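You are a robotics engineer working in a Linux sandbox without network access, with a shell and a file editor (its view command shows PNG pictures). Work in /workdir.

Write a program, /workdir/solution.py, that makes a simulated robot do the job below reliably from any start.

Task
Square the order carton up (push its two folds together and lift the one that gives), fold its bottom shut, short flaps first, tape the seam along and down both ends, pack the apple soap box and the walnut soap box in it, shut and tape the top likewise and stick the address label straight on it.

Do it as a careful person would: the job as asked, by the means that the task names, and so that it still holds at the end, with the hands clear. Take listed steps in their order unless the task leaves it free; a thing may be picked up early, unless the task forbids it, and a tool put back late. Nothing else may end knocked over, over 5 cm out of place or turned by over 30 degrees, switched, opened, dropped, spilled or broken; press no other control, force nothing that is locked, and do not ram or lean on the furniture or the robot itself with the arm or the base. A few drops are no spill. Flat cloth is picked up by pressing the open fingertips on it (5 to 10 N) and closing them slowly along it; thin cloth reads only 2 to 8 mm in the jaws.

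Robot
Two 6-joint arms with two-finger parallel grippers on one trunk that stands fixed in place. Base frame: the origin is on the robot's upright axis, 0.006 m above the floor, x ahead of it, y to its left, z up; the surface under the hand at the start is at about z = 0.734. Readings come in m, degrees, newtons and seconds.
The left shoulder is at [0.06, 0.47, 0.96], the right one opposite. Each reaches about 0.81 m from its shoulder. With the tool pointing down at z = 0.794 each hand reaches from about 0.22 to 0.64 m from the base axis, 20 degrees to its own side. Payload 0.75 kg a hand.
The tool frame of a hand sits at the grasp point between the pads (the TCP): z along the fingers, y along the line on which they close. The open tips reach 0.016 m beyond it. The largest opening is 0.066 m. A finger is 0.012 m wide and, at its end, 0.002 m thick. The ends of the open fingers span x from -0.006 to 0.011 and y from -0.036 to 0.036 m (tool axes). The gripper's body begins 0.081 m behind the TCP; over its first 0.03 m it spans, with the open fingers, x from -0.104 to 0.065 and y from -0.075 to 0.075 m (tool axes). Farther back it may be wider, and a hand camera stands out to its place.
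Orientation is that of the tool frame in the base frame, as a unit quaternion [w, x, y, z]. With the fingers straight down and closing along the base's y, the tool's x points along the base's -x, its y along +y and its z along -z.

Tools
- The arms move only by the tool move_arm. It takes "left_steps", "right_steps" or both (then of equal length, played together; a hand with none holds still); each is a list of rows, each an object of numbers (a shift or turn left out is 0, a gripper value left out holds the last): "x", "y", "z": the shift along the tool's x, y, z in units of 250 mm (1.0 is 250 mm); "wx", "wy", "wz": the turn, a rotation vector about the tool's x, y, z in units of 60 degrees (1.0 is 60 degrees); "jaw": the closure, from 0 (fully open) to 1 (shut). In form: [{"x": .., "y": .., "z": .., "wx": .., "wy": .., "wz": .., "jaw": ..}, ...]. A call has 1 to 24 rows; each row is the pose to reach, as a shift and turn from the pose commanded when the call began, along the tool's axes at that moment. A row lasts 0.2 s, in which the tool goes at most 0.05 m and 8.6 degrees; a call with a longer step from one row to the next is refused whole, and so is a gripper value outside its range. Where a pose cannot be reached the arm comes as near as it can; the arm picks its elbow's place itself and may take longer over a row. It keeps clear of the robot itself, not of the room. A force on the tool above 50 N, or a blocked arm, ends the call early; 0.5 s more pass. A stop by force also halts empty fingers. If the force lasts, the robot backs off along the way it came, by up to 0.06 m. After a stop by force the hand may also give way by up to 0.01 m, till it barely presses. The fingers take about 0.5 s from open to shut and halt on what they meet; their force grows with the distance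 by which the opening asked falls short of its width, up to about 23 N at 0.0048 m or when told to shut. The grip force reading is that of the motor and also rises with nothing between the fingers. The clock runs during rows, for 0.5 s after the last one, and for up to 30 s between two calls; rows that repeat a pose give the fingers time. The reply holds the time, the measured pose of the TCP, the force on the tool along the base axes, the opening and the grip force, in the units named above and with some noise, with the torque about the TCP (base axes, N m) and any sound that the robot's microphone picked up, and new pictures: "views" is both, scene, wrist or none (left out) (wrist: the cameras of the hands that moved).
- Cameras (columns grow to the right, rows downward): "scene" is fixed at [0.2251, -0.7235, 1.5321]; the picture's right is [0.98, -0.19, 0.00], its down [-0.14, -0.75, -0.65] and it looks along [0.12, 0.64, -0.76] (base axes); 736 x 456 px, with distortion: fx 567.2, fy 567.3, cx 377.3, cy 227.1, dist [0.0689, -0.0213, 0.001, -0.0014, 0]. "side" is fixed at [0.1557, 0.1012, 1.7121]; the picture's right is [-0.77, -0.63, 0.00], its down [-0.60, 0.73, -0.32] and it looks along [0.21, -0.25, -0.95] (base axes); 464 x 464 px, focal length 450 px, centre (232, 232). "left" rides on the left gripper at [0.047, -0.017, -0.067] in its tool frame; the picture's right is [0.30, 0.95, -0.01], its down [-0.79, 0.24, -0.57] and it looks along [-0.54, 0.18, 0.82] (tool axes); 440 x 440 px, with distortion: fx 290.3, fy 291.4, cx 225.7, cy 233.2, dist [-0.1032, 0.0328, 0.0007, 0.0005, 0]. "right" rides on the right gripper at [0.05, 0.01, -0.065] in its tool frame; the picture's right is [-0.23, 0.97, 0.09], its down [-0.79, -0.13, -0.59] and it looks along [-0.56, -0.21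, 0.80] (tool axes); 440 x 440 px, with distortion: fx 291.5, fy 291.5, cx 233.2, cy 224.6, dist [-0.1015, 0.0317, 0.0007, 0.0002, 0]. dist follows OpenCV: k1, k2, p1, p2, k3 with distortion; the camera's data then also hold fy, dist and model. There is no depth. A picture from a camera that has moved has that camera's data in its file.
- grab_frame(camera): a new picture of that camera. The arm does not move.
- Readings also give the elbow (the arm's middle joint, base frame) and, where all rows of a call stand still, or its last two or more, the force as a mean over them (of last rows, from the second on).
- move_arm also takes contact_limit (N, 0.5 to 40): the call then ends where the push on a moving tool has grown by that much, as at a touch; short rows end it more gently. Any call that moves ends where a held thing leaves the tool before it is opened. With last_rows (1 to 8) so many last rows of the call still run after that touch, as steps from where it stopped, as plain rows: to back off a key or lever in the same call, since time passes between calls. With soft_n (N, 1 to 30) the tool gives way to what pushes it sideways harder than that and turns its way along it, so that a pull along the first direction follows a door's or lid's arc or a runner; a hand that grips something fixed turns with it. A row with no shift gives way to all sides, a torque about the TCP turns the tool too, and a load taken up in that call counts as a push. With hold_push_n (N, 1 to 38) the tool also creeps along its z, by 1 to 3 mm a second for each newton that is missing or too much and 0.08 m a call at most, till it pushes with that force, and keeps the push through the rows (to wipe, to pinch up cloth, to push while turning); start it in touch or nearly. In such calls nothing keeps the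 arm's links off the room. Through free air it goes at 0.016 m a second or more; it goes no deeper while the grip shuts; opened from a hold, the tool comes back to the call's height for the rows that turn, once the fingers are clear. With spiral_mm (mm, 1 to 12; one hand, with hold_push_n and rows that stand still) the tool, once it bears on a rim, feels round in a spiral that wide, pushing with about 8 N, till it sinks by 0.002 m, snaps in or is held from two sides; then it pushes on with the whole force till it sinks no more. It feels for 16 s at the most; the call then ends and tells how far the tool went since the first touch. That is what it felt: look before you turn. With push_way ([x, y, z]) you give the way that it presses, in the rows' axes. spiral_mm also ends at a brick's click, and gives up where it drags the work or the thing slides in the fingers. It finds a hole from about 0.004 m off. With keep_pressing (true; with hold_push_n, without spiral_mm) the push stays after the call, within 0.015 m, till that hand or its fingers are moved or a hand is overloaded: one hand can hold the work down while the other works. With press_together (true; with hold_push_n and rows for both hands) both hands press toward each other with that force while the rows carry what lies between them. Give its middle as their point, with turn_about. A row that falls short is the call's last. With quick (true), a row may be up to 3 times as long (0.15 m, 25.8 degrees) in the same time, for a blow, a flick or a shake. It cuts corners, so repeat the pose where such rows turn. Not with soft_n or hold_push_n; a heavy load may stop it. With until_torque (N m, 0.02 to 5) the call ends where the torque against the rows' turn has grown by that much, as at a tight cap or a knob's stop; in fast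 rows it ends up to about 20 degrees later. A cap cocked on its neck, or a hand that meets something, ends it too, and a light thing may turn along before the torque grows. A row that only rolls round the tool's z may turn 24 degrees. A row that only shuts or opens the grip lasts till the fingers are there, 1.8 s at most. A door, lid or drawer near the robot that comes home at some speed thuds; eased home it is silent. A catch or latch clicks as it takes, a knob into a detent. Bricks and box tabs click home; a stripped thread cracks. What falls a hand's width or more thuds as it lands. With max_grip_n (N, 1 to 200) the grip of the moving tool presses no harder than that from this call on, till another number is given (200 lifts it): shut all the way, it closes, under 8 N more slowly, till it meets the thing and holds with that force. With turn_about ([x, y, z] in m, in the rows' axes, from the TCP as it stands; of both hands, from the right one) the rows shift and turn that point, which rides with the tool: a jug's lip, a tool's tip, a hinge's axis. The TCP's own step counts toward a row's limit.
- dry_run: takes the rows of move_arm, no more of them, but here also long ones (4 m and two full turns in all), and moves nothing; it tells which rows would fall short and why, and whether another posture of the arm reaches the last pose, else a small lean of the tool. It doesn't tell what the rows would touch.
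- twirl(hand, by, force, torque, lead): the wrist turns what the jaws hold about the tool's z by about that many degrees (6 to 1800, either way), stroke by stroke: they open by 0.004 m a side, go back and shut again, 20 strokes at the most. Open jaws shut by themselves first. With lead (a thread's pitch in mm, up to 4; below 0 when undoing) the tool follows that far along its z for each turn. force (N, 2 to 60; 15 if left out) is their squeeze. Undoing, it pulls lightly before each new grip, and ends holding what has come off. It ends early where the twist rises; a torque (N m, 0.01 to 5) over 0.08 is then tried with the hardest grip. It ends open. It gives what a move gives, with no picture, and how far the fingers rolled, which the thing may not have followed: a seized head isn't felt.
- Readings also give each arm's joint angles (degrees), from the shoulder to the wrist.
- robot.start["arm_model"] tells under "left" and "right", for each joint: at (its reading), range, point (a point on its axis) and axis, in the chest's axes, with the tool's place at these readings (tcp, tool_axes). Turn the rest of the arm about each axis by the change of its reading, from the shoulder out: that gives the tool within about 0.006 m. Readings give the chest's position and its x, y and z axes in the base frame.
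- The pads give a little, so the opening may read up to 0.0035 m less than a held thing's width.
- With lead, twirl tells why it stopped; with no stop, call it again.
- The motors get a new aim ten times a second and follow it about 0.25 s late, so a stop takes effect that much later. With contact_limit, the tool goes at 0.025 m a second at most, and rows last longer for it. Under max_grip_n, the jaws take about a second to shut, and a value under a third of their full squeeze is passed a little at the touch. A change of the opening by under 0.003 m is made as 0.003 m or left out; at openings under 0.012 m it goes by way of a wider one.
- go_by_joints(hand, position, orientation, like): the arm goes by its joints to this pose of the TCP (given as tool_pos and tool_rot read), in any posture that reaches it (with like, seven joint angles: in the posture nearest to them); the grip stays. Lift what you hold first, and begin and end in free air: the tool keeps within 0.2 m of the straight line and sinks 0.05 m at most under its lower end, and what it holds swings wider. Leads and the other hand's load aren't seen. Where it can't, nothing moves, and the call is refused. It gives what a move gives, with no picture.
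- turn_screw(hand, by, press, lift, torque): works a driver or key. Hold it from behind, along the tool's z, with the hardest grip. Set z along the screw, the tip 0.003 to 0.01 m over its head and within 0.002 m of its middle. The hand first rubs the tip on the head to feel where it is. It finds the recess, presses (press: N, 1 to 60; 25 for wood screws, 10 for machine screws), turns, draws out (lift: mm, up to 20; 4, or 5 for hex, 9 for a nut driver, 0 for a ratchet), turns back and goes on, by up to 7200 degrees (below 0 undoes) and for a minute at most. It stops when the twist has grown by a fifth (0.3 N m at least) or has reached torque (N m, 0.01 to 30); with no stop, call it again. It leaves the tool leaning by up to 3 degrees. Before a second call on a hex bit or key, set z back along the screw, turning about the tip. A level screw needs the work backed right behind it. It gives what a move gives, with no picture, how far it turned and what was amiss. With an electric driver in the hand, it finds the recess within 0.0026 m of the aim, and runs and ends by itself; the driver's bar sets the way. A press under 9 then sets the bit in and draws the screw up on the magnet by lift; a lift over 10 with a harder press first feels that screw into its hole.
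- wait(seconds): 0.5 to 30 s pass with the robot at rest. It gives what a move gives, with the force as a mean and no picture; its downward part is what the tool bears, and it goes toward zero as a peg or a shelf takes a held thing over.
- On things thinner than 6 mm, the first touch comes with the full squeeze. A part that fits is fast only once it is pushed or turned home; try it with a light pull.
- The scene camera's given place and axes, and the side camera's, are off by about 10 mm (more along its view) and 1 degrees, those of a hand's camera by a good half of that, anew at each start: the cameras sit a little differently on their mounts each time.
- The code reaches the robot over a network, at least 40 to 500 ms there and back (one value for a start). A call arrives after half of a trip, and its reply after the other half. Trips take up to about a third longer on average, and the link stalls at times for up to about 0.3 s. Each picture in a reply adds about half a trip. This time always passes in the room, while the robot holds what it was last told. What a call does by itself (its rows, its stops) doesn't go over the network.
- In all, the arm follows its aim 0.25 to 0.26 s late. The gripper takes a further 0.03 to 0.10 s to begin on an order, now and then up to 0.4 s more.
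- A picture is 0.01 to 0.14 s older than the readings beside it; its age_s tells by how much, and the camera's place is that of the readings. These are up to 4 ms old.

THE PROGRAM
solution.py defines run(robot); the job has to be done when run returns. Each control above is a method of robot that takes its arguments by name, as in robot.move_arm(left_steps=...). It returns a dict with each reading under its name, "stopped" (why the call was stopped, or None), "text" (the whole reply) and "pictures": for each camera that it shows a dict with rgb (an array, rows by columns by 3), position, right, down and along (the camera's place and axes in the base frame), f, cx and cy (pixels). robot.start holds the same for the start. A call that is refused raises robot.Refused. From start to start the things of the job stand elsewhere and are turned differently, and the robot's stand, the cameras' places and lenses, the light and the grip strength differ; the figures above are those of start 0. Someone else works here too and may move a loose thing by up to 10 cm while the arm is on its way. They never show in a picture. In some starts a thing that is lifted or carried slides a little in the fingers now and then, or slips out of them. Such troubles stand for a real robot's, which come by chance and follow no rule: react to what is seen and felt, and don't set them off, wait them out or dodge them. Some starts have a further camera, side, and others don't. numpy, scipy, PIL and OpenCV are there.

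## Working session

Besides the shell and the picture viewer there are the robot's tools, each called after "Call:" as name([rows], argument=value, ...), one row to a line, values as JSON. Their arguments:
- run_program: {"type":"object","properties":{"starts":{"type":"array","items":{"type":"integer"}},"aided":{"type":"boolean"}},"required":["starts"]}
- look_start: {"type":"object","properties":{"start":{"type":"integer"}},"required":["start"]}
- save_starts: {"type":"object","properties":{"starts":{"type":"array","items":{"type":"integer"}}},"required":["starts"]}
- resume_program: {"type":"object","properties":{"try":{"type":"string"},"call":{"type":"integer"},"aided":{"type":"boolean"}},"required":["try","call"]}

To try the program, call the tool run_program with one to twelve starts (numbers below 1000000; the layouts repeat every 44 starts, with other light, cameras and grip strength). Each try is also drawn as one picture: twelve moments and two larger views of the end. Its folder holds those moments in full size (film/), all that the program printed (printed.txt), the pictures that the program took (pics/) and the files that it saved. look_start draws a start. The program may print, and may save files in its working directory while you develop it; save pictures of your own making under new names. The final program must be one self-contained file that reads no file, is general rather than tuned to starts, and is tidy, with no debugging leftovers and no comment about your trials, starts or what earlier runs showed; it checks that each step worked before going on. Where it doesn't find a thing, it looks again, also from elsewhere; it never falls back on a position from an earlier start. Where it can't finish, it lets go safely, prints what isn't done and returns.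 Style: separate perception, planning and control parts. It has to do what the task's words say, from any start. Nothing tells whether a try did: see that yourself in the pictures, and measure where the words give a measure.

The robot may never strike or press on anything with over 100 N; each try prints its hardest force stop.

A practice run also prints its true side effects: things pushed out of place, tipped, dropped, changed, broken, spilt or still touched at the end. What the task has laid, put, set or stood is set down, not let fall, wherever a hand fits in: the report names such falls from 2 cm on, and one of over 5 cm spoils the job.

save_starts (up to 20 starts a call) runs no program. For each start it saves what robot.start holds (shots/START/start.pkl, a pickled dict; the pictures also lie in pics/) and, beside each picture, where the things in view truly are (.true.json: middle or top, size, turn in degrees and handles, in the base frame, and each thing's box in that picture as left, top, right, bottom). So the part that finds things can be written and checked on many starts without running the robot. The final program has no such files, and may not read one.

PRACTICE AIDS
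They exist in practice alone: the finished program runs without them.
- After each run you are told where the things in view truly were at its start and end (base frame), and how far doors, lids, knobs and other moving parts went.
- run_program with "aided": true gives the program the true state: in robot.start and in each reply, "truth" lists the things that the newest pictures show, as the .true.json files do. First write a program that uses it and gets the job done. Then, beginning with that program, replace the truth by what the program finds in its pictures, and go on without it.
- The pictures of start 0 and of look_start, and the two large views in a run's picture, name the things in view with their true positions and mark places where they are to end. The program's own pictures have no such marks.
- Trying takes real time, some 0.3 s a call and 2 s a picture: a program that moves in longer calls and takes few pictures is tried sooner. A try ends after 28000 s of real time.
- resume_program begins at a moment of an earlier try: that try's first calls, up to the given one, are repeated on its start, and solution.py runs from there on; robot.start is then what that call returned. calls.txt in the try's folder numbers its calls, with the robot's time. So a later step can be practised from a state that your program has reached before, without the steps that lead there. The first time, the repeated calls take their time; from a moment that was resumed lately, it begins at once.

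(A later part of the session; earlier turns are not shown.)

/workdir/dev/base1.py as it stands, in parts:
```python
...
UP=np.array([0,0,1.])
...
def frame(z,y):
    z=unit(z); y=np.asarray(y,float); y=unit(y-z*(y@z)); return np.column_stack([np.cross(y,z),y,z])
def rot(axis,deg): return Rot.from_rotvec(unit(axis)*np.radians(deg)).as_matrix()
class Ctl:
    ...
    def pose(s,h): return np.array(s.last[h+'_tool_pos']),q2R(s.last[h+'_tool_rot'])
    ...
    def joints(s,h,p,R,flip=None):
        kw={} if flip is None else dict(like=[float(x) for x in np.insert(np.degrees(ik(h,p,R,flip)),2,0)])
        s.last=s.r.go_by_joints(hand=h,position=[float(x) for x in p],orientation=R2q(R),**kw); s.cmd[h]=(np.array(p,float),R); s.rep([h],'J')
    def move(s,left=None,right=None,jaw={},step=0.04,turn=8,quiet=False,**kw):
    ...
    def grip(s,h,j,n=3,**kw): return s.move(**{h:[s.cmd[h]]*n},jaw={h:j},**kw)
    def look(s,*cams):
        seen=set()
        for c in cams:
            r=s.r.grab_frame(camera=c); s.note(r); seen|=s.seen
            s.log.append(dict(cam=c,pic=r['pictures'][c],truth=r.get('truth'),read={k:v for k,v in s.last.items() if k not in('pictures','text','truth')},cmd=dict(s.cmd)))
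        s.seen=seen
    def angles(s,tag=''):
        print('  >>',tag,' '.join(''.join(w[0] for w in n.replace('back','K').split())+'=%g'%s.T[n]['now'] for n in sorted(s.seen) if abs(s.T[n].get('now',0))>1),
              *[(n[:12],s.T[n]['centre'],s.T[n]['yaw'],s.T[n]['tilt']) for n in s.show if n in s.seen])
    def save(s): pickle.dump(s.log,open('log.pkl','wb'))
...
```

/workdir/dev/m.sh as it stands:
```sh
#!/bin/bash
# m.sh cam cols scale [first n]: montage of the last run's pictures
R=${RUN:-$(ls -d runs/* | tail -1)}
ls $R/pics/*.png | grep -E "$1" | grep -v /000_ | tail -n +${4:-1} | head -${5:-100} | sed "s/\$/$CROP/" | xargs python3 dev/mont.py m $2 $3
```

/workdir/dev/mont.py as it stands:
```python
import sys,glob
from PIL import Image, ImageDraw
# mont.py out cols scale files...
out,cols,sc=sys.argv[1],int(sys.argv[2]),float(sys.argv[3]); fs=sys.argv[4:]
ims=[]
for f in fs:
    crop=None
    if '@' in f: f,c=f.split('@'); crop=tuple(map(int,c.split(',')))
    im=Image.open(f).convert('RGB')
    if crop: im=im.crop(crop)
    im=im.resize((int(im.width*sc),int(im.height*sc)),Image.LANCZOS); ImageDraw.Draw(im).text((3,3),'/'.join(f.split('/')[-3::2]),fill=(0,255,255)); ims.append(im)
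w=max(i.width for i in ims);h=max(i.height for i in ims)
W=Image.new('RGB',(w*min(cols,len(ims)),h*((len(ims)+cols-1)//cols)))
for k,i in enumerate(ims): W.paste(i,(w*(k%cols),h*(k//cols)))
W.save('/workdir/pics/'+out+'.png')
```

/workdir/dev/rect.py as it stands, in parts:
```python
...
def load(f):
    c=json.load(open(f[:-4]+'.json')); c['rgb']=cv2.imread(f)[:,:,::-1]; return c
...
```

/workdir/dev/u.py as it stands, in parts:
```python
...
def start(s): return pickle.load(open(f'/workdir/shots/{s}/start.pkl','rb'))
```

View /workdir/pics/m.png

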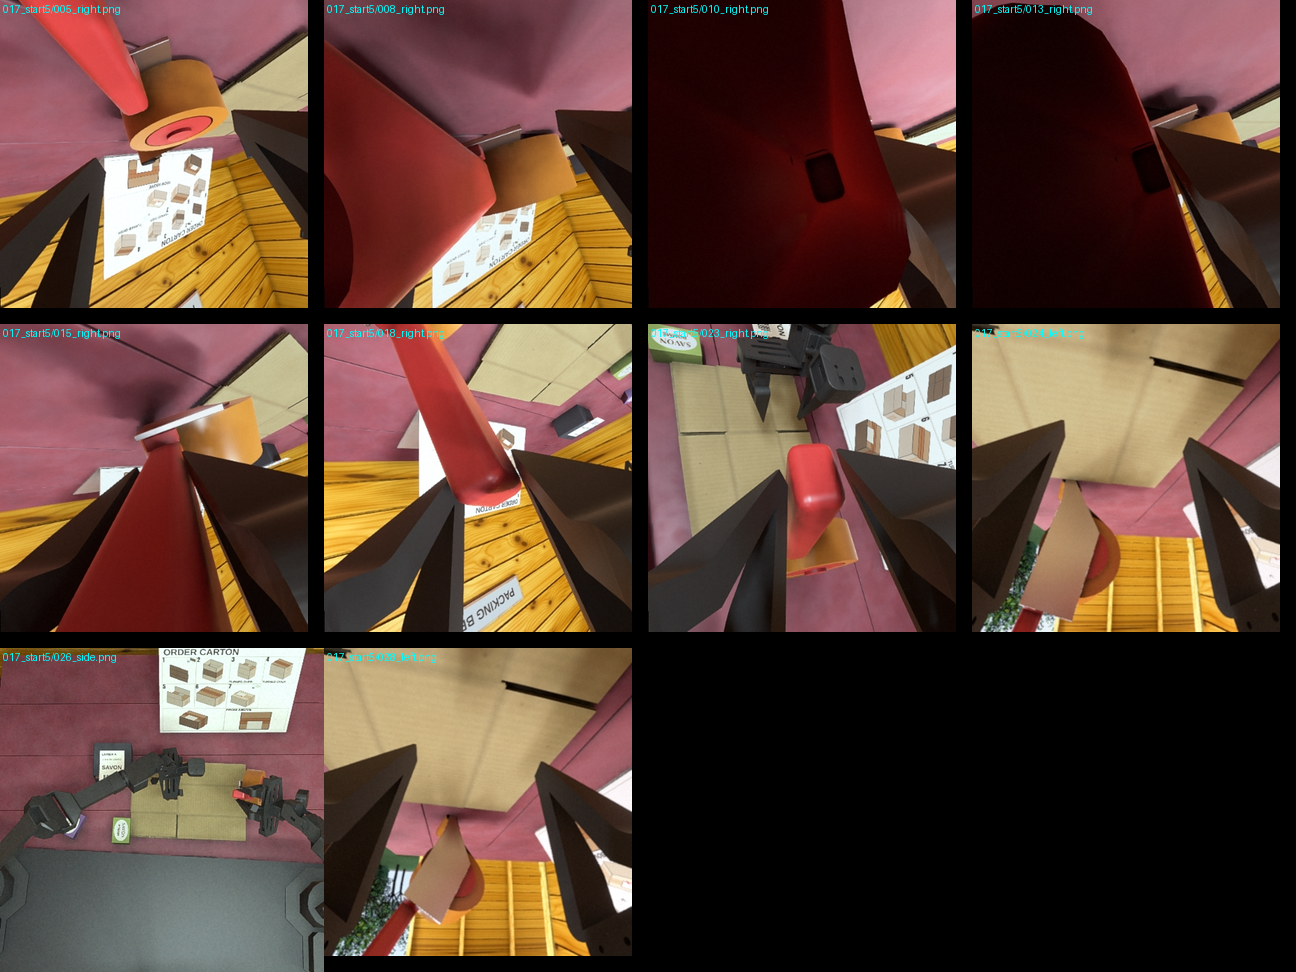

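```bash
cd /workdir
cat >> dev/base1.py <<'E'
from scipy.optimize import least_squares
def gunpose(g,G0):
    o=np.array(g['centre']); hd=np.array(g['handles'][0])-o
    def res(w):
        G=Rot.from_rotvec(w).as_matrix()@G0
        return [*((G@[-.094,-.0175,0]-hd)*1e3),np.degrees(np.arccos(G[2,2]))-g['tilt'],((np.degrees(np.arctan2(G[1,0],G[0,0]))-g['yaw']+180)%360-180)*np.hypot(*G[:2,0]),*(w*.1)]
    s=least_squares(res,np.full(3,.01)); G=Rot.from_rotvec(s.x).as_matrix()@G0
    if s.cost>3: print('gunpose poor',s.fun)
    return o+G@[.141,-.05,0],G
G_IN_TOOL=np.diag([-1.,1,-1])
def inhand(c,tag=''):
    p,R=c.pose('right'); P,G=gunpose(c.T['red tape gun'],R@G_IN_TOOL); rp,rR=G.T@(p-P),G.T@R
    print('  G',tag,'roller',P.round(3),'elev %.0f'%np.degrees(np.arctan2(-G[2,0],G[2,1])),'w',G[:,2].round(2),'tcp in gun',(rp*1e3).round(0),'rot',np.degrees(Rot.from_matrix(rR@G_IN_TOOL).as_rotvec()).round(0),'' if 'red tape gun' in c.seen else 'STALE')
    return rp,rR
E
cat dev/base1.py - > solution.py <<'E'
def run(robot):
    c=Ctl(robot); c.show=['order carton']; c.look('right','scene'); rp,rR=inhand(c); zt=.734
    def gun(P,deg):
        Gq=rot([0,1,0],deg)@np.column_stack([[1,0,0],[0,0,1],[0,-1,0]]); return np.array(P)+Gq@rp,Gq@rR
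    k=np.array(c.T['back wall']['centre']); P=np.array([k[0]+.06,k[1]+.06,zt+.012+.0125])
    RL=frame([-.2,-.5,-1],[1,-.4,0])
    c.move(left=[([k[0]+.05,k[1]+.19,zt+.1],RL),([k[0]+.05,k[1]+.19,zt+.05],RL)]); c.move(left=([k[0]+.05,k[1]+.19,zt+.012],RL),step=.005)
    c.joints('right',*gun(P+UP*.08,60)); c.look('right','left'); rp,rR=inhand(c)
    c.move(right=gun(P+UP*.02,60),step=.01); c.look('left'); rp,rR=inhand(c)
    for dz in (.005,-.002,-.008):
        c.move(right=gun(P+UP*dz,60),step=.003); c.look('left'); inhand(c)
    for dx in (.03,.06,.09):
        c.move(right=gun(P+UP*dz-[dx,0,0],60),step=.005); c.look('left'); inhand(c)
    c.look('scene','side')
    for dz in (.02,.05):
        c.move(right=gun(P+UP*dz-[dx,0,0],60),step=.005); c.look('left'); inhand(c)
    c.look('scene','side'); c.angles(); print(c.T.keys()); print(c.last['text'][-200:])
    c.save()
E
sed -n 14,20p runs/016_start5/calls.txt
```

```text
14 19.5 s grab_frame
15 20.0 s grab_frame
16 23.4 s move_arm
17 26.8 s go_by_joints
18 27.1 s grab_frame
19 27.6 s grab_frame
20 28.1 s grab_frame
```

Call:
resume_program(try="016_start5", call=15, aided=true)

```text
start 5: the program crashed; ended at 21 s after 2 calls; force stops 0; side effects: order gun is still touched; picture: runs/018_start5/film.png
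truly, at the start (base frame, m): order carton middle [0.353, -0.108, 0.736], turned -81.0 degrees; apple soap box middle [0.256, 0.023, 0.749], turned -175.0 degrees; order carton inside top [0.309, -0.114, 0.812], turned -81.0 degrees; walnut soap box middle [0.271, 0.278, 0.749], turned -24.0 degrees; address label middle [0.446, 0.16, 0.809], turned -87.0 degrees; label feeder middle [0.472, 0.161, 0.771], turned -87.0 degrees; order carton left wall middle [0.348, -0.073, 0.742], turned to 2.0 degrees (shut 90.0, open 0.0); order carton left bottom flap middle [0.264, -0.086, 0.742], turned to 0.0 degrees (shut 90.0, open 0.0); order carton front bottom flap middle [0.266, -0.121, 0.736], turned to 0.0 degrees (shut 90.0, open 0.0); order carton left top flap middle [0.432, -0.06, 0.742], turned to 0.0 degrees (shut 90.0, open 0.0); order carton front top flap middle [0.441, -0.094, 0.736], turned to 0.0 degrees (shut 90.0, open 0.0); order carton back wall middle [0.376, -0.256, 0.745], turned to 178.0 degrees (shut 90.0, open 0.0); order carton back bottom flap middle [0.288, -0.269, 0.745], turned to 0.0 degrees (shut 90.0, open 0.0); order carton back top flap middle [0.464, -0.242, 0.745], turned to 0.0 degrees (shut 90.0, open 0.0); carton leaflet middle [0.709, -0.186, 0.866], turned -87.0 degrees; red tape gun middle [0.387, -0.478, 0.763], turned 54.0 degrees
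truly, at the end (base frame, m): order carton middle [0.353, -0.108, 0.736], turned -81.0 degrees; apple soap box middle [0.256, 0.023, 0.749], turned -175.0 degrees; order carton inside top [0.309, -0.114, 0.812], turned -81.0 degrees; walnut soap box middle [0.271, 0.278, 0.749], turned -24.0 degrees; address label middle [0.446, 0.16, 0.809], turned -87.0 degrees; red tape gun middle [0.376, -0.487, 1.003], turned 55.0 degrees; label feeder middle [0.472, 0.161, 0.771], turned -87.0 degrees; order carton left top flap middle [0.432, -0.06, 0.742], turned to 0.0 degrees (shut 90.0, open 0.0); order carton left wall middle [0.348, -0.073, 0.742], turned to 2.0 degrees (shut 90.0, open 0.0); order carton right bottom flap middle [0.298, -0.303, 0.738], turned to -0.0 degrees (shut 90.0, open 0.0); order carton front top flap middle [0.441, -0.094, 0.736], turned to 0.0 degrees (shut 90.0, open 0.0); order carton left bottom flap middle [0.264, -0.086, 0.742], turned to 0.0 degrees (shut 90.0, open 0.0); order carton back bottom flap middle [0.288, -0.269, 0.745], turned to 0.0 degrees (shut 90.0, open 0.0); order carton back wall middle [0.376, -0.256, 0.745], turned to 178.0 degrees (shut 90.0, open 0.0); order carton back top flap middle [0.464, -0.242, 0.745], turned to 0.0 degrees (shut 90.0, open 0.0); order carton front bottom flap middle [0.266, -0.121, 0.736], turned to 0.0 degrees (shut 90.0, open 0.0)
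truly, parts that move: order carton left wall turns from 90 (shut) to 0 (open) degrees: 2 at the start, 2 to 2 on the way, 2 at the end; order carton left bottom flap turns from 90 (shut) to 0 (open) degrees: 0 at the start, 0 to 0 on the way, 0 at the end; order carton front bottom flap turns from 90 (shut) to 0 (open) degrees: 0 at the start, 0 to 0 on the way, 0 at the end; order carton left top flap turns from 90 (shut) to 0 (open) degrees: 0 at the start, 0 to 0 on the way, 0 at the end; order carton front top flap turns from 90 (shut) to 0 (open) degrees: 0 at the start, 0 to 0 on the way, 0 at the end; order carton back wall turns from 90 (shut) to 0 (open) degrees: 178 at the start, 178 to 178 on the way, 178 at the end; order carton back bottom flap turns from 90 (shut) to 0 (open) degrees: 0 at the start, 0 to 0 on the way, 0 at the end; order carton back top flap turns from 90 (shut) to 0 (open) degrees: 0 at the start, 0 to 0 on the way, 0 at the end
  G  roller [ 0.485 -0.419  0.926] elev 91 w [0.31 0.45 0.84] tcp in gun [-188.   33.    1.] rot [  3. -33.  -0.] 
Traceback (most recent call last):
  File "solution.py", line 110, in run
    c.move(left=[([k[0]+.05,k[1]+.19,zt+.1],RL),([k[0]+.05,k[1]+.19,zt+.05],RL)]); c.move(left=([k[0]+.05,k[1]+.19,zt+.012],RL),step=.005)
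    ~~~~~~^^^^^^^^^^^^^^^^^^^^^^^^^^^^^^^^^^^^^^^^^^^^^^^^^^^^^^^^^^^^^^^^^^^^^^^
  File "solution.py", line 47, in move
    if (q<LIM[:,0]).any() or (q>LIM[:,1]).any(): raise RuntimeError(f'{h} joint limit at {k}/{N} {p} {np.degrees(q)}')
                                                 ^^^^^^^^^^^^^^^^^^^^^^^^^^^^^^^^^^^^^^^^^^^^^^^^^^^^^^^^^^^^^^^^^^^^^
RuntimeError: left joint limit at 16/17 [ 0.426 -0.066  0.784] [ 48.1503  71.7043  25.4032  26.6221  71.4724 -69.6902]
```

```bash
cd /workdir; cat runs/018*/printed.txt | head -12; dev/m.sh 'left|side' 4 0.75 1
```

```text
  G  roller [ 0.485 -0.419  0.926] elev 91 w [0.31 0.45 0.84] tcp in gun [-188.   33.    1.] rot [  3. -33.  -0.] 
Traceback (most recent call last):
  File "solution.py", line 110, in run
    c.move(left=[([k[0]+.05,k[1]+.19,zt+.1],RL),([k[0]+.05,k[1]+.19,zt+.05],RL)]); c.move(left=([k[0]+.05,k[1]+.19,zt+.012],RL),step=.005)
    ~~~~~~^^^^^^^^^^^^^^^^^^^^^^^^^^^^^^^^^^^^^^^^^^^^^^^^^^^^^^^^^^^^^^^^^^^^^^^
  File "solution.py", line 47, in move
    if (q<LIM[:,0]).any() or (q>LIM[:,1]).any(): raise RuntimeError(f'{h} joint limit at {k}/{N} {p} {np.degrees(q)}')
  File "/workdir/dev/mont.py", line 12, in <module>
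    w=max(i.width for i in ims);h=max(i.height for i in ims)
ValueError: max() iterable argument is empty
```

View /workdir/pics/m.png

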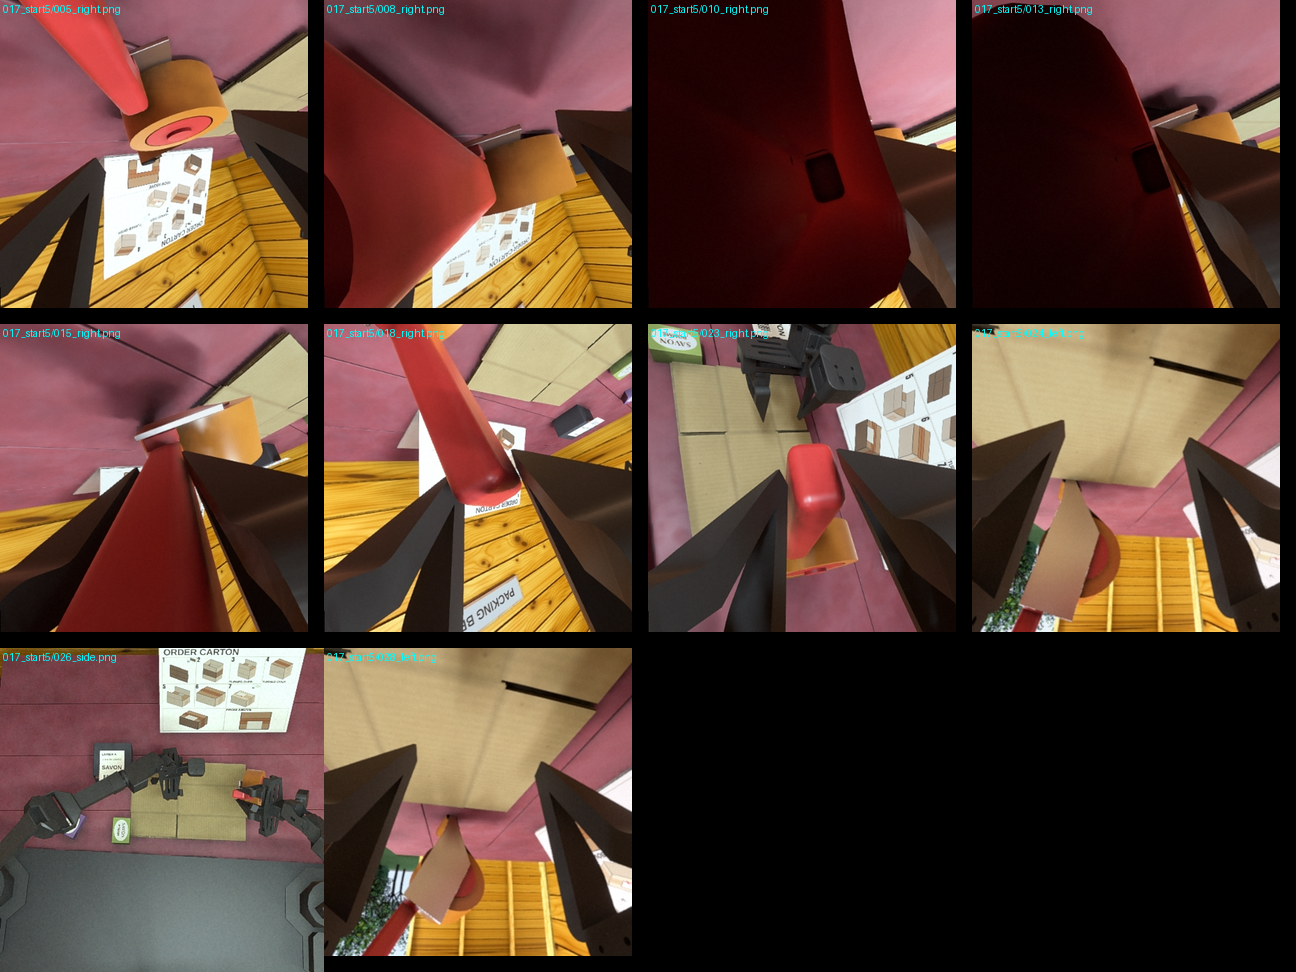

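```bash
cd /workdir; cat > dev/mock.py <<'E'
# mock.py RUN [logindex]: kinematic dry run of solution.py from the state in a run's log.pkl
import sys,glob,pickle,os,io,contextlib,numpy as np
B={}; exec(open('/workdir/dev/base1.py').read(),B); Rot=B['Rot']
log=pickle.load(open(glob.glob(f'/workdir/runs/{sys.argv[1]}*/log.pkl')[0],'rb')); n=int(sys.argv[2]) if len(sys.argv)>2 else len(log)-1
class M:
    class Refused(Exception): pass
    def __init__(s):
        s.T=list({t['name']:t for e in log[:n+1] for t in e['truth'] or []}.values()); s.d=dict(log[n]['read'],truth=s.T,text='',pictures={},stopped=None); s.start=dict(s.d)
    def set(s,h,p,R,like=None):
        q0=np.radians(np.delete(like if like is not None else s.d[h+'_joint angles'],2)); qs=[B['ik'](h,p,R,f) for f in(0,1)]
        assert qs[0] is not None,('unreachable',h,p)
        qs=[q for q in qs if ((q>B['LIM'][:,0])&(q<B['LIM'][:,1])).all()]; assert qs,('limits',h,p,np.degrees(B['ik'](h,p,R)))
        q=min(qs,key=lambda q:abs(q-q0).sum())
        s.d.update({h+'_tool_pos':list(p),h+'_tool_rot':B['R2q'](R),h+'_joint angles':list(np.insert(np.degrees(q),2,0))})
    def move_arm(s,**k):
        for h in('left','right'):
            p,R=np.array(s.d[h+'_tool_pos']),B['q2R'](s.d[h+'_tool_rot'])
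            for r in k.get(h+'_steps',[]): s.set(h,p+R@[r[a]*.25 for a in 'xyz'],R@Rot.from_rotvec([np.radians(r['w'+a]*60) for a in 'xyz']).as_matrix())
        return dict(s.d)
    def go_by_joints(s,hand,position,orientation,like=None):
        s.set(hand,np.array(position),B['q2R'](orientation),like); sys.stderr.write(f'J {hand} {np.round(s.d[hand+"_joint angles"])}\n'); return dict(s.d)
    def wait(s,**k): return dict(s.d)
    def grab_frame(s,camera): return dict(truth=s.T,pictures={camera:log[n]['pic']})
S={}; exec(compile(open('/workdir/solution.py').read(),'/workdir/solution.py','exec'),S); os.chdir('/tmp')
with contextlib.redirect_stdout(io.StringIO()): S['run'](M())
print('mock ok')
E
sed -i 's/RL=frame(\[-.2,-.5,-1\],\[1,-.4,0\])/RL=frame([.1,-.35,-1],[1,-.3,0])/' solution.py; python3 dev/mock.py 016 7
```

```text
J right [ 23.  -8.   0. 130.  85.  41.  37.]
Traceback (most recent call last):
  File "/workdir/dev/mock.py", line 25, in <module>
    with contextlib.redirect_stdout(io.StringIO()): S['run'](M())
                                                    ~~~~~~~~^^^^^
  File "/workdir/solution.py", line 112, in run
    c.move(right=gun(P+UP*.02,60),step=.01); c.look('left'); rp,rR=inhand(c)
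    ~~~~~~^^^^^^^^^^^^^^^^^^^^^^^^^^^^^^^^^
  File "/workdir/solution.py", line 47, in move
    if (q<LIM[:,0]).any() or (q>LIM[:,1]).any(): raise RuntimeError(f'{h} joint limit at {k}/{N} {p} {np.degrees(q)}')
                                                 ^^^^^^^^^^^^^^^^^^^^^^^^^^^^^^^^^^^^^^^^^^^^^^^^^^^^^^^^^^^^^^^^^^^^^
RuntimeError: right joint limit at 20/36 [ 0.5342 -0.2785  0.9184] [ 21.7606  14.9563 123.8541 178.424   22.011   13.43  ]
```

```bash
cd /workdir; python3 - <<'E'
s=open('dev/mock.py').read()
s=s.replace("    def grab_frame(s,camera): return","""    def grab_frame(s,camera):
        if .018<s.start['right_finger_gap']<.03:
            g=[t for t in s.T if 'gun' in t['name']][0]; p,R=np.array(s.d['right_tool_pos']),B['q2R'](s.d['right_tool_rot'])
            if not hasattr(s,'rel'): P,G=B['gunpose'](g,R@B['G_IN_TOOL']); s.rel=R.T@(P-p),R.T@G
            G=R@s.rel[1]; o=p+R@s.rel[0]-G@[.141,-.05,0]
            g.update(centre=list(o),handles=[list(o+G@[-.094,-.0175,0])],yaw=np.degrees(np.arctan2(G[1,0],G[0,0])),tilt=np.degrees(np.arccos(G[2,2])))
        return""")
open('dev/mock.py','w').write(s)
E
python3 dev/mock.py 016 7
```

```text
mock okJ right [ 23.  -8.   0. 130.  85.  41.  37.]
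```

Call:
resume_program(try="016_start5", call=15, aided=true)

```text
start 5: the program ran to its end; ended at 57 s after 29 calls; force stops 0; side effects: order box left top is still touched; order gun is still touched; picture: runs/019_start5/film.png
truly, at the start (base frame, m): order carton middle [0.353, -0.108, 0.736], turned -81.0 degrees; apple soap box middle [0.256, 0.023, 0.749], turned -175.0 degrees; order carton inside top [0.309, -0.114, 0.812], turned -81.0 degrees; walnut soap box middle [0.271, 0.278, 0.749], turned -24.0 degrees; address label middle [0.446, 0.16, 0.809], turned -87.0 degrees; label feeder middle [0.472, 0.161, 0.771], turned -87.0 degrees; order carton left wall middle [0.348, -0.073, 0.742], turned to 2.0 degrees (shut 90.0, open 0.0); order carton left bottom flap middle [0.264, -0.086, 0.742], turned to 0.0 degrees (shut 90.0, open 0.0); order carton front bottom flap middle [0.266, -0.121, 0.736], turned to 0.0 degrees (shut 90.0, open 0.0); order carton left top flap middle [0.432, -0.06, 0.742], turned to 0.0 degrees (shut 90.0, open 0.0); order carton front top flap middle [0.441, -0.094, 0.736], turned to 0.0 degrees (shut 90.0, open 0.0); order carton back wall middle [0.376, -0.256, 0.745], turned to 178.0 degrees (shut 90.0, open 0.0); order carton back bottom flap middle [0.288, -0.269, 0.745], turned to 0.0 degrees (shut 90.0, open 0.0); order carton back top flap middle [0.464, -0.242, 0.745], turned to 0.0 degrees (shut 90.0, open 0.0); carton leaflet middle [0.709, -0.186, 0.866], turned -87.0 degrees; red tape gun middle [0.387, -0.478, 0.763], turned 54.0 degrees
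truly, at the end (base frame, m): order carton middle [0.359, -0.117, 0.736], turned -82.0 degrees; apple soap box middle [0.256, 0.023, 0.749], turned -175.0 degrees; order carton inside top [0.315, -0.124, 0.812], turned -82.0 degrees; walnut soap box middle [0.271, 0.278, 0.749], turned -24.0 degrees; address label middle [0.446, 0.16, 0.809], turned -87.0 degrees; order carton left top flap middle [0.438, -0.07, 0.742], turned to 0.2 degrees (shut 90.0, open 0.0); order carton front top flap middle [0.447, -0.104, 0.736], turned to 0.0 degrees (shut 90.0, open 0.0); red tape gun middle [0.316, -0.202, 0.939], turned -2.0 degrees; order carton left wall middle [0.354, -0.082, 0.742], turned to 2.0 degrees (shut 90.0, open 0.0); order carton left bottom flap middle [0.27, -0.095, 0.742], turned to 0.0 degrees (shut 90.0, open 0.0); order carton front bottom flap middle [0.271, -0.13, 0.736], turned to -0.0 degrees (shut 90.0, open 0.0); order carton back top flap middle [0.469, -0.252, 0.744], turned to 0.5 degrees (shut 90.0, open 0.0); order carton back wall middle [0.381, -0.265, 0.745], turned to 178.0 degrees (shut 90.0, open 0.0); label feeder middle [0.472, 0.161, 0.771], turned -87.0 degrees; order carton back bottom flap middle [0.293, -0.278, 0.745], turned to 0.0 degrees (shut 90.0, open 0.0); carton leaflet middle [0.709, -0.186, 0.866], turned -87.0 degrees
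truly, parts that move: order carton left wall turns from 90 (shut) to 0 (open) degrees: 2 at the start, 2 to 2 on the way, 2 at the end; order carton left bottom flap turns from 90 (shut) to 0 (open) degrees: 0 at the start, 0 to 0 on the way, 0 at the end; order carton front bottom flap turns from 90 (shut) to 0 (open) degrees: 0 at the start, 0 to 0 on the way, -0 at the end; order carton left top flap turns from 90 (shut) to 0 (open) degrees: 0 at the start, 0 to 0.3 on the way, 0.2 at the end; order carton front top flap turns from 90 (shut) to 0 (open) degrees: 0 at the start, 0 to 0 on the way, 0 at the end; order carton back wall turns from 90 (shut) to 0 (open) degrees: 178 at the start, 178 to 178 on the way, 178 at the end; order carton back bottom flap turns from 90 (shut) to 0 (open) degrees: 0 at the start, 0 to 0 on the way, 0 at the end; order carton back top flap turns from 90 (shut) to 0 (open) degrees: 0 at the start, 0 to 0.5 on the way, 0.5 at the end
 [-0.5  1.4  0. ] F [1.2, 0.7, -0.8] gap 0.0218 t 33.9  
  G  roller [ 0.425 -0.196  0.771] elev 62 w [ 0.02 -1.   -0.  ] tcp in gun [-193.   45.    8.] rot [  4. -35.  -2.] 
 r at [ 0.378 -0.205  0.949] err [-1. -1. -4.] [-0.4  1.2 -0. ] F [1.3, -1.9, 0.5] gap 0.0218 t 36.6  
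  G  roller [ 0.432 -0.197  0.76 ] elev 61 w [-0. -1.  0.] tcp in gun [-192.   45.    8.] rot [  3. -36.  -2.] 
 r at [ 0.38  -0.205  0.947] err [ 2. -1.  1.] [-0.5 -0.4  0. ] F [-0.3, -0.9, 5.1] gap 0.0218 t 38.5  
  G  roller [ 0.439 -0.196  0.759] elev 59 w [-0. -1.  0.] tcp in gun [-191.   45.    9.] rot [  3. -36.  -2.] 
 r at [ 0.381 -0.204  0.945] err [3. 0. 5.] [-0.4 -1.5  0.6] F [-1.0, -0.5, 8.6] gap 0.0218 t 40.5  
  G  roller [ 0.443 -0.194  0.759] elev 58 w [ 0.01 -1.    0.  ] tcp in gun [-191.   45.    9.] rot [  4. -36.  -2.] 
 r at [ 0.352 -0.204  0.942] err [ 4. -0.  1.] [-0.7 -2.1  0.9] F [4.4, 0.9, 4.0] gap 0.0218 t 43.1  
  G  roller [ 0.423 -0.194  0.759] elev 56 w [ 0.02 -1.   -0.  ] tcp in gun [-190.   45.    9.] rot [  2. -36.  -4.] 
 r at [ 0.323 -0.204  0.941] err [5. 0. 1.] [-0.8 -1.9  0.9] F [5.2, 1.0, 2.9] gap 0.0218 t 45.9  
  G  roller [ 0.393 -0.194  0.759] elev 56 w [ 0.02 -1.   -0.  ] tcp in gun [-189.   45.    8.] rot [  2. -36.  -4.] 
 r at [ 0.292 -0.204  0.94 ] err [4. 0. 0.] [-0.7 -1.8  1. ] F [5.8, 1.9, 3.9] gap 0.0218 t 48.6  
  G  roller [ 0.363 -0.194  0.759] elev 56 w [ 0.03 -1.    0.  ] tcp in gun [-189.   44.    8.] rot [  3. -36.  -4.] 
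 r at [ 0.284 -0.207  0.952] err [ -4.  -3. -16.] [-1.3  2.8 -0.4] F [0.7, 0.1, -8.8] gap 0.0218 t 52.3  
  G  roller [ 0.337 -0.204  0.762] elev 62 w [ 0.   -1.    0.02] tcp in gun [-192.   44.    7.] rot [  4. -36.  -3.] 
 r at [ 0.285 -0.206  0.981] err [ -4.  -3. -17.] [-1.3  2.9 -0.3] F [1.0, -0.4, -7.3] gap 0.0218 t 55.0  
  G  roller [ 0.339 -0.205  0.791] elev 62 w [-0.01 -1.    0.02] tcp in gun [-193.   42.    6.] rot [  3. -36.  -3.] 
  >>  Kw=178 lw=2 ('order carton', [0.359, -0.117, 0.736], -82.0, 0)
dict_keys(['order carton', 'apple soap box', 'inside', 'walnut soap box', 'address label', 'red tape gun', 'label feeder', 'left top flap', 'left wall', 'right bottom flap', 'front top flap', 'left bottom flap', 'back bottom flap', 'back wall', 'back top flap', 'front bottom flap', 'carton leaflet'])
 -0.4961, 1.2621]
right joints allow a turn about the tool's z of: [140.0, -210.0]
chest position: [-0.0002, 0.0002, 0.96]
chest axes: [[1.0, 0.0, 0.0003], [0.0, 1.0, -0.0001], [-0.0003, 0.0001, 1.0]]
```

```bash
cd /workdir; dev/m.sh 'left' 4 0.75 3
```

```text
(no output)
```

View /workdir/pics/m.png

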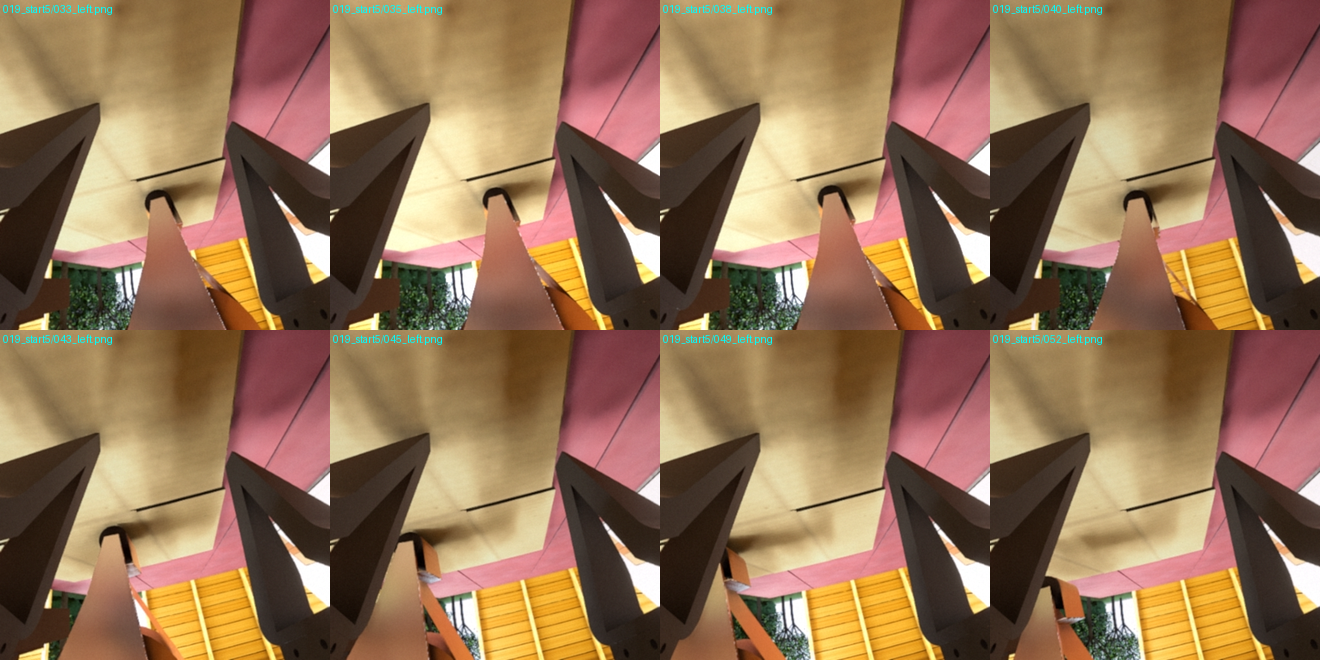

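```bash
cd /workdir; R=runs/019_start5/pics; python3 dev/mont.py m 3 2 $R/052_left.png@40,200,280,440 $R/047_side.png@130,130,370,330 $R/053_scene.png@280,60,520,260
```

```text
(no output)
```

View /workdir/pics/m.png

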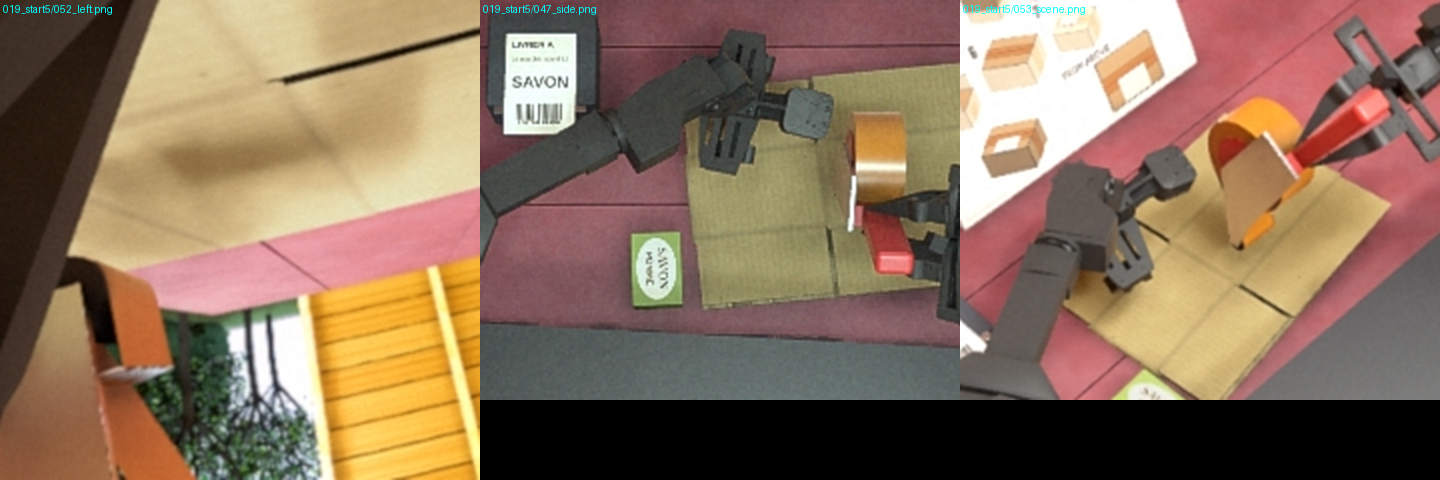

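```bash
cd /workdir; tail -3 runs/019_start5/calls.txt
cat dev/base1.py - > solution.py <<'E'
def run(robot):
    c=Ctl(robot); c.show=['order carton']; c.look('right','scene'); rp,rR=inhand(c); zt=.734
    Y=rot(UP,8); ex=Y[:,0]
    def gun(P,deg):
        Gq=Y@rot([0,1,0],deg)@np.column_stack([[1,0,0],[0,0,1],[0,-1,0]]); return np.array(P)+Gq@rp,Gq@rR
    k=np.array(c.T['left wall']['centre']); P=np.array([k[0],k[1],zt+.010+.0125])+ex*.005
    RL=frame([.0,-.45,-1],[1,0,0])
    c.move(left=[(c.cmd['left'][0]+UP*.08,None),([k[0]-.01,k[1]+.14,zt+.07],RL)],quiet=True)
    for el in (60,30,100,122):
        c.move(right=gun(P+UP*.04,el),quiet=True); c.look('right'); rp,rR=inhand(c)
        c.move(right=gun(P-UP*.016,el),step=.003); c.look('left'); inhand(c)
        c.move(right=gun(P-UP*.016-ex*.04,el),step=.003,quiet=True)
        c.move(right=gun(P+UP*.035-ex*.04,el),step=.005,quiet=True); c.look('left'); c.angles()
    c.save()
E
python3 dev/mock.py 019
```

```text
42 55.5 s grab_frame
43 56.0 s grab_frame
44 56.5 s grab_frameTraceback (most recent call last):
  File "/workdir/dev/mock.py", line 31, in <module>
    with contextlib.redirect_stdout(io.StringIO()): S['run'](M())
                                                    ~~~~~~~~^^^^^
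  File "/workdir/solution.py", line 113, in run
    c.move(right=gun(P+UP*.04,el),quiet=True); c.look('right'); rp,rR=inhand(c)
    ~~~~~~^^^^^^^^^^^^^^^^^^^^^^^^^^^^^^^^^^^
  File "/workdir/solution.py", line 47, in move
    if (q<LIM[:,0]).any() or (q>LIM[:,1]).any(): raise RuntimeError(f'{h} joint limit at {k}/{N} {p} {np.degrees(q)}')
                                                 ^^^^^^^^^^^^^^^^^^^^^^^^^^^^^^^^^^^^^^^^^^^^^^^^^^^^^^^^^^^^^^^^^^^^^
RuntimeError: right joint limit at 3/4 [ 0.2154 -0.1071  0.9297] [ 68.1785   3.391  152.089  183.5032  50.0522 -62.981 ]
```

```bash
cd /workdir; sed -i 's/for el in (60,30,100,122)/for el in (60,40,100,122)/' solution.py; python3 dev/mock.py 019 2>&1 | tail -1
```

```text
RuntimeError: right joint limit at 6/14 [ 0.2207 -0.1063  0.8969] [ 64.359    8.5169 150.6109 175.2153  48.5288 -50.6595]
```

```bash
cd /workdir; sed -i 's/for el in (60,40,100,122)/for el in (60,48,100,122)/' solution.py; python3 dev/mock.py 019 2>&1 | tail -1
```

```text
mock ok
```

Call:
resume_program(try="019_start5", call=44, aided=true)

```text
start 5: the program ran to its end; ended at 118 s after 31 calls; force stops 0; side effects: order gun is still touched; picture: runs/020_start5/film.png
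truly, at the start (base frame, m): order carton middle [0.353, -0.108, 0.736], turned -81.0 degrees; apple soap box middle [0.256, 0.023, 0.749], turned -175.0 degrees; order carton inside top [0.309, -0.114, 0.812], turned -81.0 degrees; walnut soap box middle [0.271, 0.278, 0.749], turned -24.0 degrees; address label middle [0.446, 0.16, 0.809], turned -87.0 degrees; label feeder middle [0.472, 0.161, 0.771], turned -87.0 degrees; order carton left wall middle [0.348, -0.073, 0.742], turned to 2.0 degrees (shut 90.0, open 0.0); order carton left bottom flap middle [0.264, -0.086, 0.742], turned to 0.0 degrees (shut 90.0, open 0.0); order carton front bottom flap middle [0.266, -0.121, 0.736], turned to 0.0 degrees (shut 90.0, open 0.0); order carton left top flap middle [0.432, -0.06, 0.742], turned to 0.0 degrees (shut 90.0, open 0.0); order carton front top flap middle [0.441, -0.094, 0.736], turned to 0.0 degrees (shut 90.0, open 0.0); order carton back wall middle [0.376, -0.256, 0.745], turned to 178.0 degrees (shut 90.0, open 0.0); order carton back bottom flap middle [0.288, -0.269, 0.745], turned to 0.0 degrees (shut 90.0, open 0.0); order carton back top flap middle [0.464, -0.242, 0.745], turned to 0.0 degrees (shut 90.0, open 0.0); carton leaflet middle [0.709, -0.186, 0.866], turned -87.0 degrees; red tape gun middle [0.387, -0.478, 0.763], turned 54.0 degrees
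truly, at the end (base frame, m): order carton middle [0.356, -0.113, 0.736], turned -81.0 degrees; apple soap box middle [0.256, 0.023, 0.749], turned -175.0 degrees; order carton inside top [0.312, -0.12, 0.812], turned -81.0 degrees; walnut soap box middle [0.271, 0.278, 0.749], turned -24.0 degrees; address label middle [0.446, 0.16, 0.809], turned -87.0 degrees; red tape gun middle [0.437, -0.073, 0.879], turned -170.0 degrees; order carton left wall middle [0.35, -0.078, 0.742], turned to 2.0 degrees (shut 90.0, open 0.0); order carton left top flap middle [0.434, -0.064, 0.742], turned to 0.3 degrees (shut 90.0, open 0.0); order carton left bottom flap middle [0.267, -0.092, 0.742], turned to 0.0 degrees (shut 90.0, open 0.0); label feeder middle [0.472, 0.161, 0.771], turned -87.0 degrees; order carton front top flap middle [0.444, -0.098, 0.736], turned to 0.0 degrees (shut 90.0, open 0.0); order carton front bottom flap middle [0.268, -0.127, 0.736], turned to 0.0 degrees (shut 90.0, open 0.0); order carton back top flap middle [0.468, -0.246, 0.744], turned to 0.5 degrees (shut 90.0, open 0.0); order carton back wall middle [0.38, -0.26, 0.745], turned to 178.0 degrees (shut 90.0, open 0.0); carton leaflet middle [0.709, -0.186, 0.866], turned -87.0 degrees; order carton back bottom flap middle [0.293, -0.275, 0.745], turned to 0.0 degrees (shut 90.0, open 0.0)
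truly, parts that move: order carton left wall turns from 90 (shut) to 0 (open) degrees: 2 at the start, 2 to 2 on the way, 2 at the end; order carton left bottom flap turns from 90 (shut) to 0 (open) degrees: 0 at the start, 0 to 0 on the way, 0 at the end; order carton front bottom flap turns from 90 (shut) to 0 (open) degrees: 0 at the start, 0 to 0 on the way, 0 at the end; order carton left top flap turns from 90 (shut) to 0 (open) degrees: 0 at the start, 0 to 0.3 on the way, 0.3 at the end; order carton front top flap turns from 90 (shut) to 0 (open) degrees: 0 at the start, 0 to 0 on the way, 0 at the end; order carton back wall turns from 90 (shut) to 0 (open) degrees: 178 at the start, 178 to 178 on the way, 178 at the end; order carton back bottom flap turns from 90 (shut) to 0 (open) degrees: 0 at the start, 0 to 0 on the way, 0 at the end; order carton back top flap turns from 90 (shut) to 0 (open) degrees: 0 at the start, 0 to 0.5 on the way, 0.5 at the end
  G  roller [ 0.336 -0.223  0.792] elev 62 w [-0.05 -0.99  0.1 ] tcp in gun [-192.   43.    6.] rot [  3. -30.  -3.] 
  G  roller [ 0.357 -0.082  0.803] elev 60 w [ 0.14 -0.99  0.  ] tcp in gun [-191.   44.    8.] rot [  3. -30.  -2.] 
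 r at [ 0.308 -0.096  0.942] err [ 5.  1. 14.] [ 0.1 -1.4 -0.4] F [1.2, 0.9, -0.1] gap 0.0218 t 66.8  
  G  roller [ 0.364 -0.079  0.757] elev 59 w [ 0.14 -0.99  0.  ] tcp in gun [-188.   45.    9.] rot [  4. -31.  -2.] 
  >>  Kw=178 lw=2 ('order carton', [0.356, -0.113, 0.736], -81.0, 0)
  G  roller [ 0.362 -0.075  0.812] elev 47 w [ 0.15 -0.99 -0.02] tcp in gun [-186.   44.   10.] rot [  3. -32.  -2.] 
 r at [ 0.274 -0.102  0.921] err [ 5.  2. 13.] [ 0.3 -1.6 -0.1] F [0.3, 0.4, 1.9] gap 0.0218 t 81.3  
  G  roller [ 0.367 -0.075  0.758] elev 46 w [ 0.14 -0.99 -0.02] tcp in gun [-184.   45.   11.] rot [  3. -33.  -2.] 
  >>  Kw=178 lw=2 ('order carton', [0.356, -0.113, 0.736], -81.0, 0)
  G  roller [ 0.372 -0.099  0.792] elev 99 w [ 0.11 -0.99  0.1 ] tcp in gun [-202.   38.    6.] rot [  1. -27.  -1.] 
 r at [ 0.435 -0.074  0.951] err [ 3.  2. 19.] [-0.4 -1.2 -0. ] F [-3.8, -0.9, -0.3] gap 0.0218 t 95.5  
  G  roller [ 0.364 -0.08   0.757] elev 99 w [ 0.15 -0.99  0.  ] tcp in gun [-202.   41.    6.] rot [  2. -27.  -2.] 
  >>  Kw=178 lw=2 ('order carton', [0.356, -0.113, 0.736], -81.0, 0)
  G  roller [ 0.372 -0.078  0.8  ] elev 120 w [ 0.11 -0.99  0.03] tcp in gun [-204.   33.    8.] rot [ -1. -27.  -1.] 
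 r at [ 0.499 -0.068  0.914] err [ 4.  2. 18.] [-0.8 -1.2  0.1] F [-10.1, -4.1, 0.2] gap 0.0218 t 109.7  
  G  roller [ 0.364 -0.084  0.757] elev 122 w [ 0.15 -0.99  0.02] tcp in gun [-205.   33.    7.] rot [ -0. -27.  -0.] 
  >>  Kw=178 lw=2 ('order carton', [0.356, -0.113, 0.736], -81.0, 0)
```

```bash
cd /workdir; dev/m.sh 'left' 4 0.7 1
```

```text
(no output)
```

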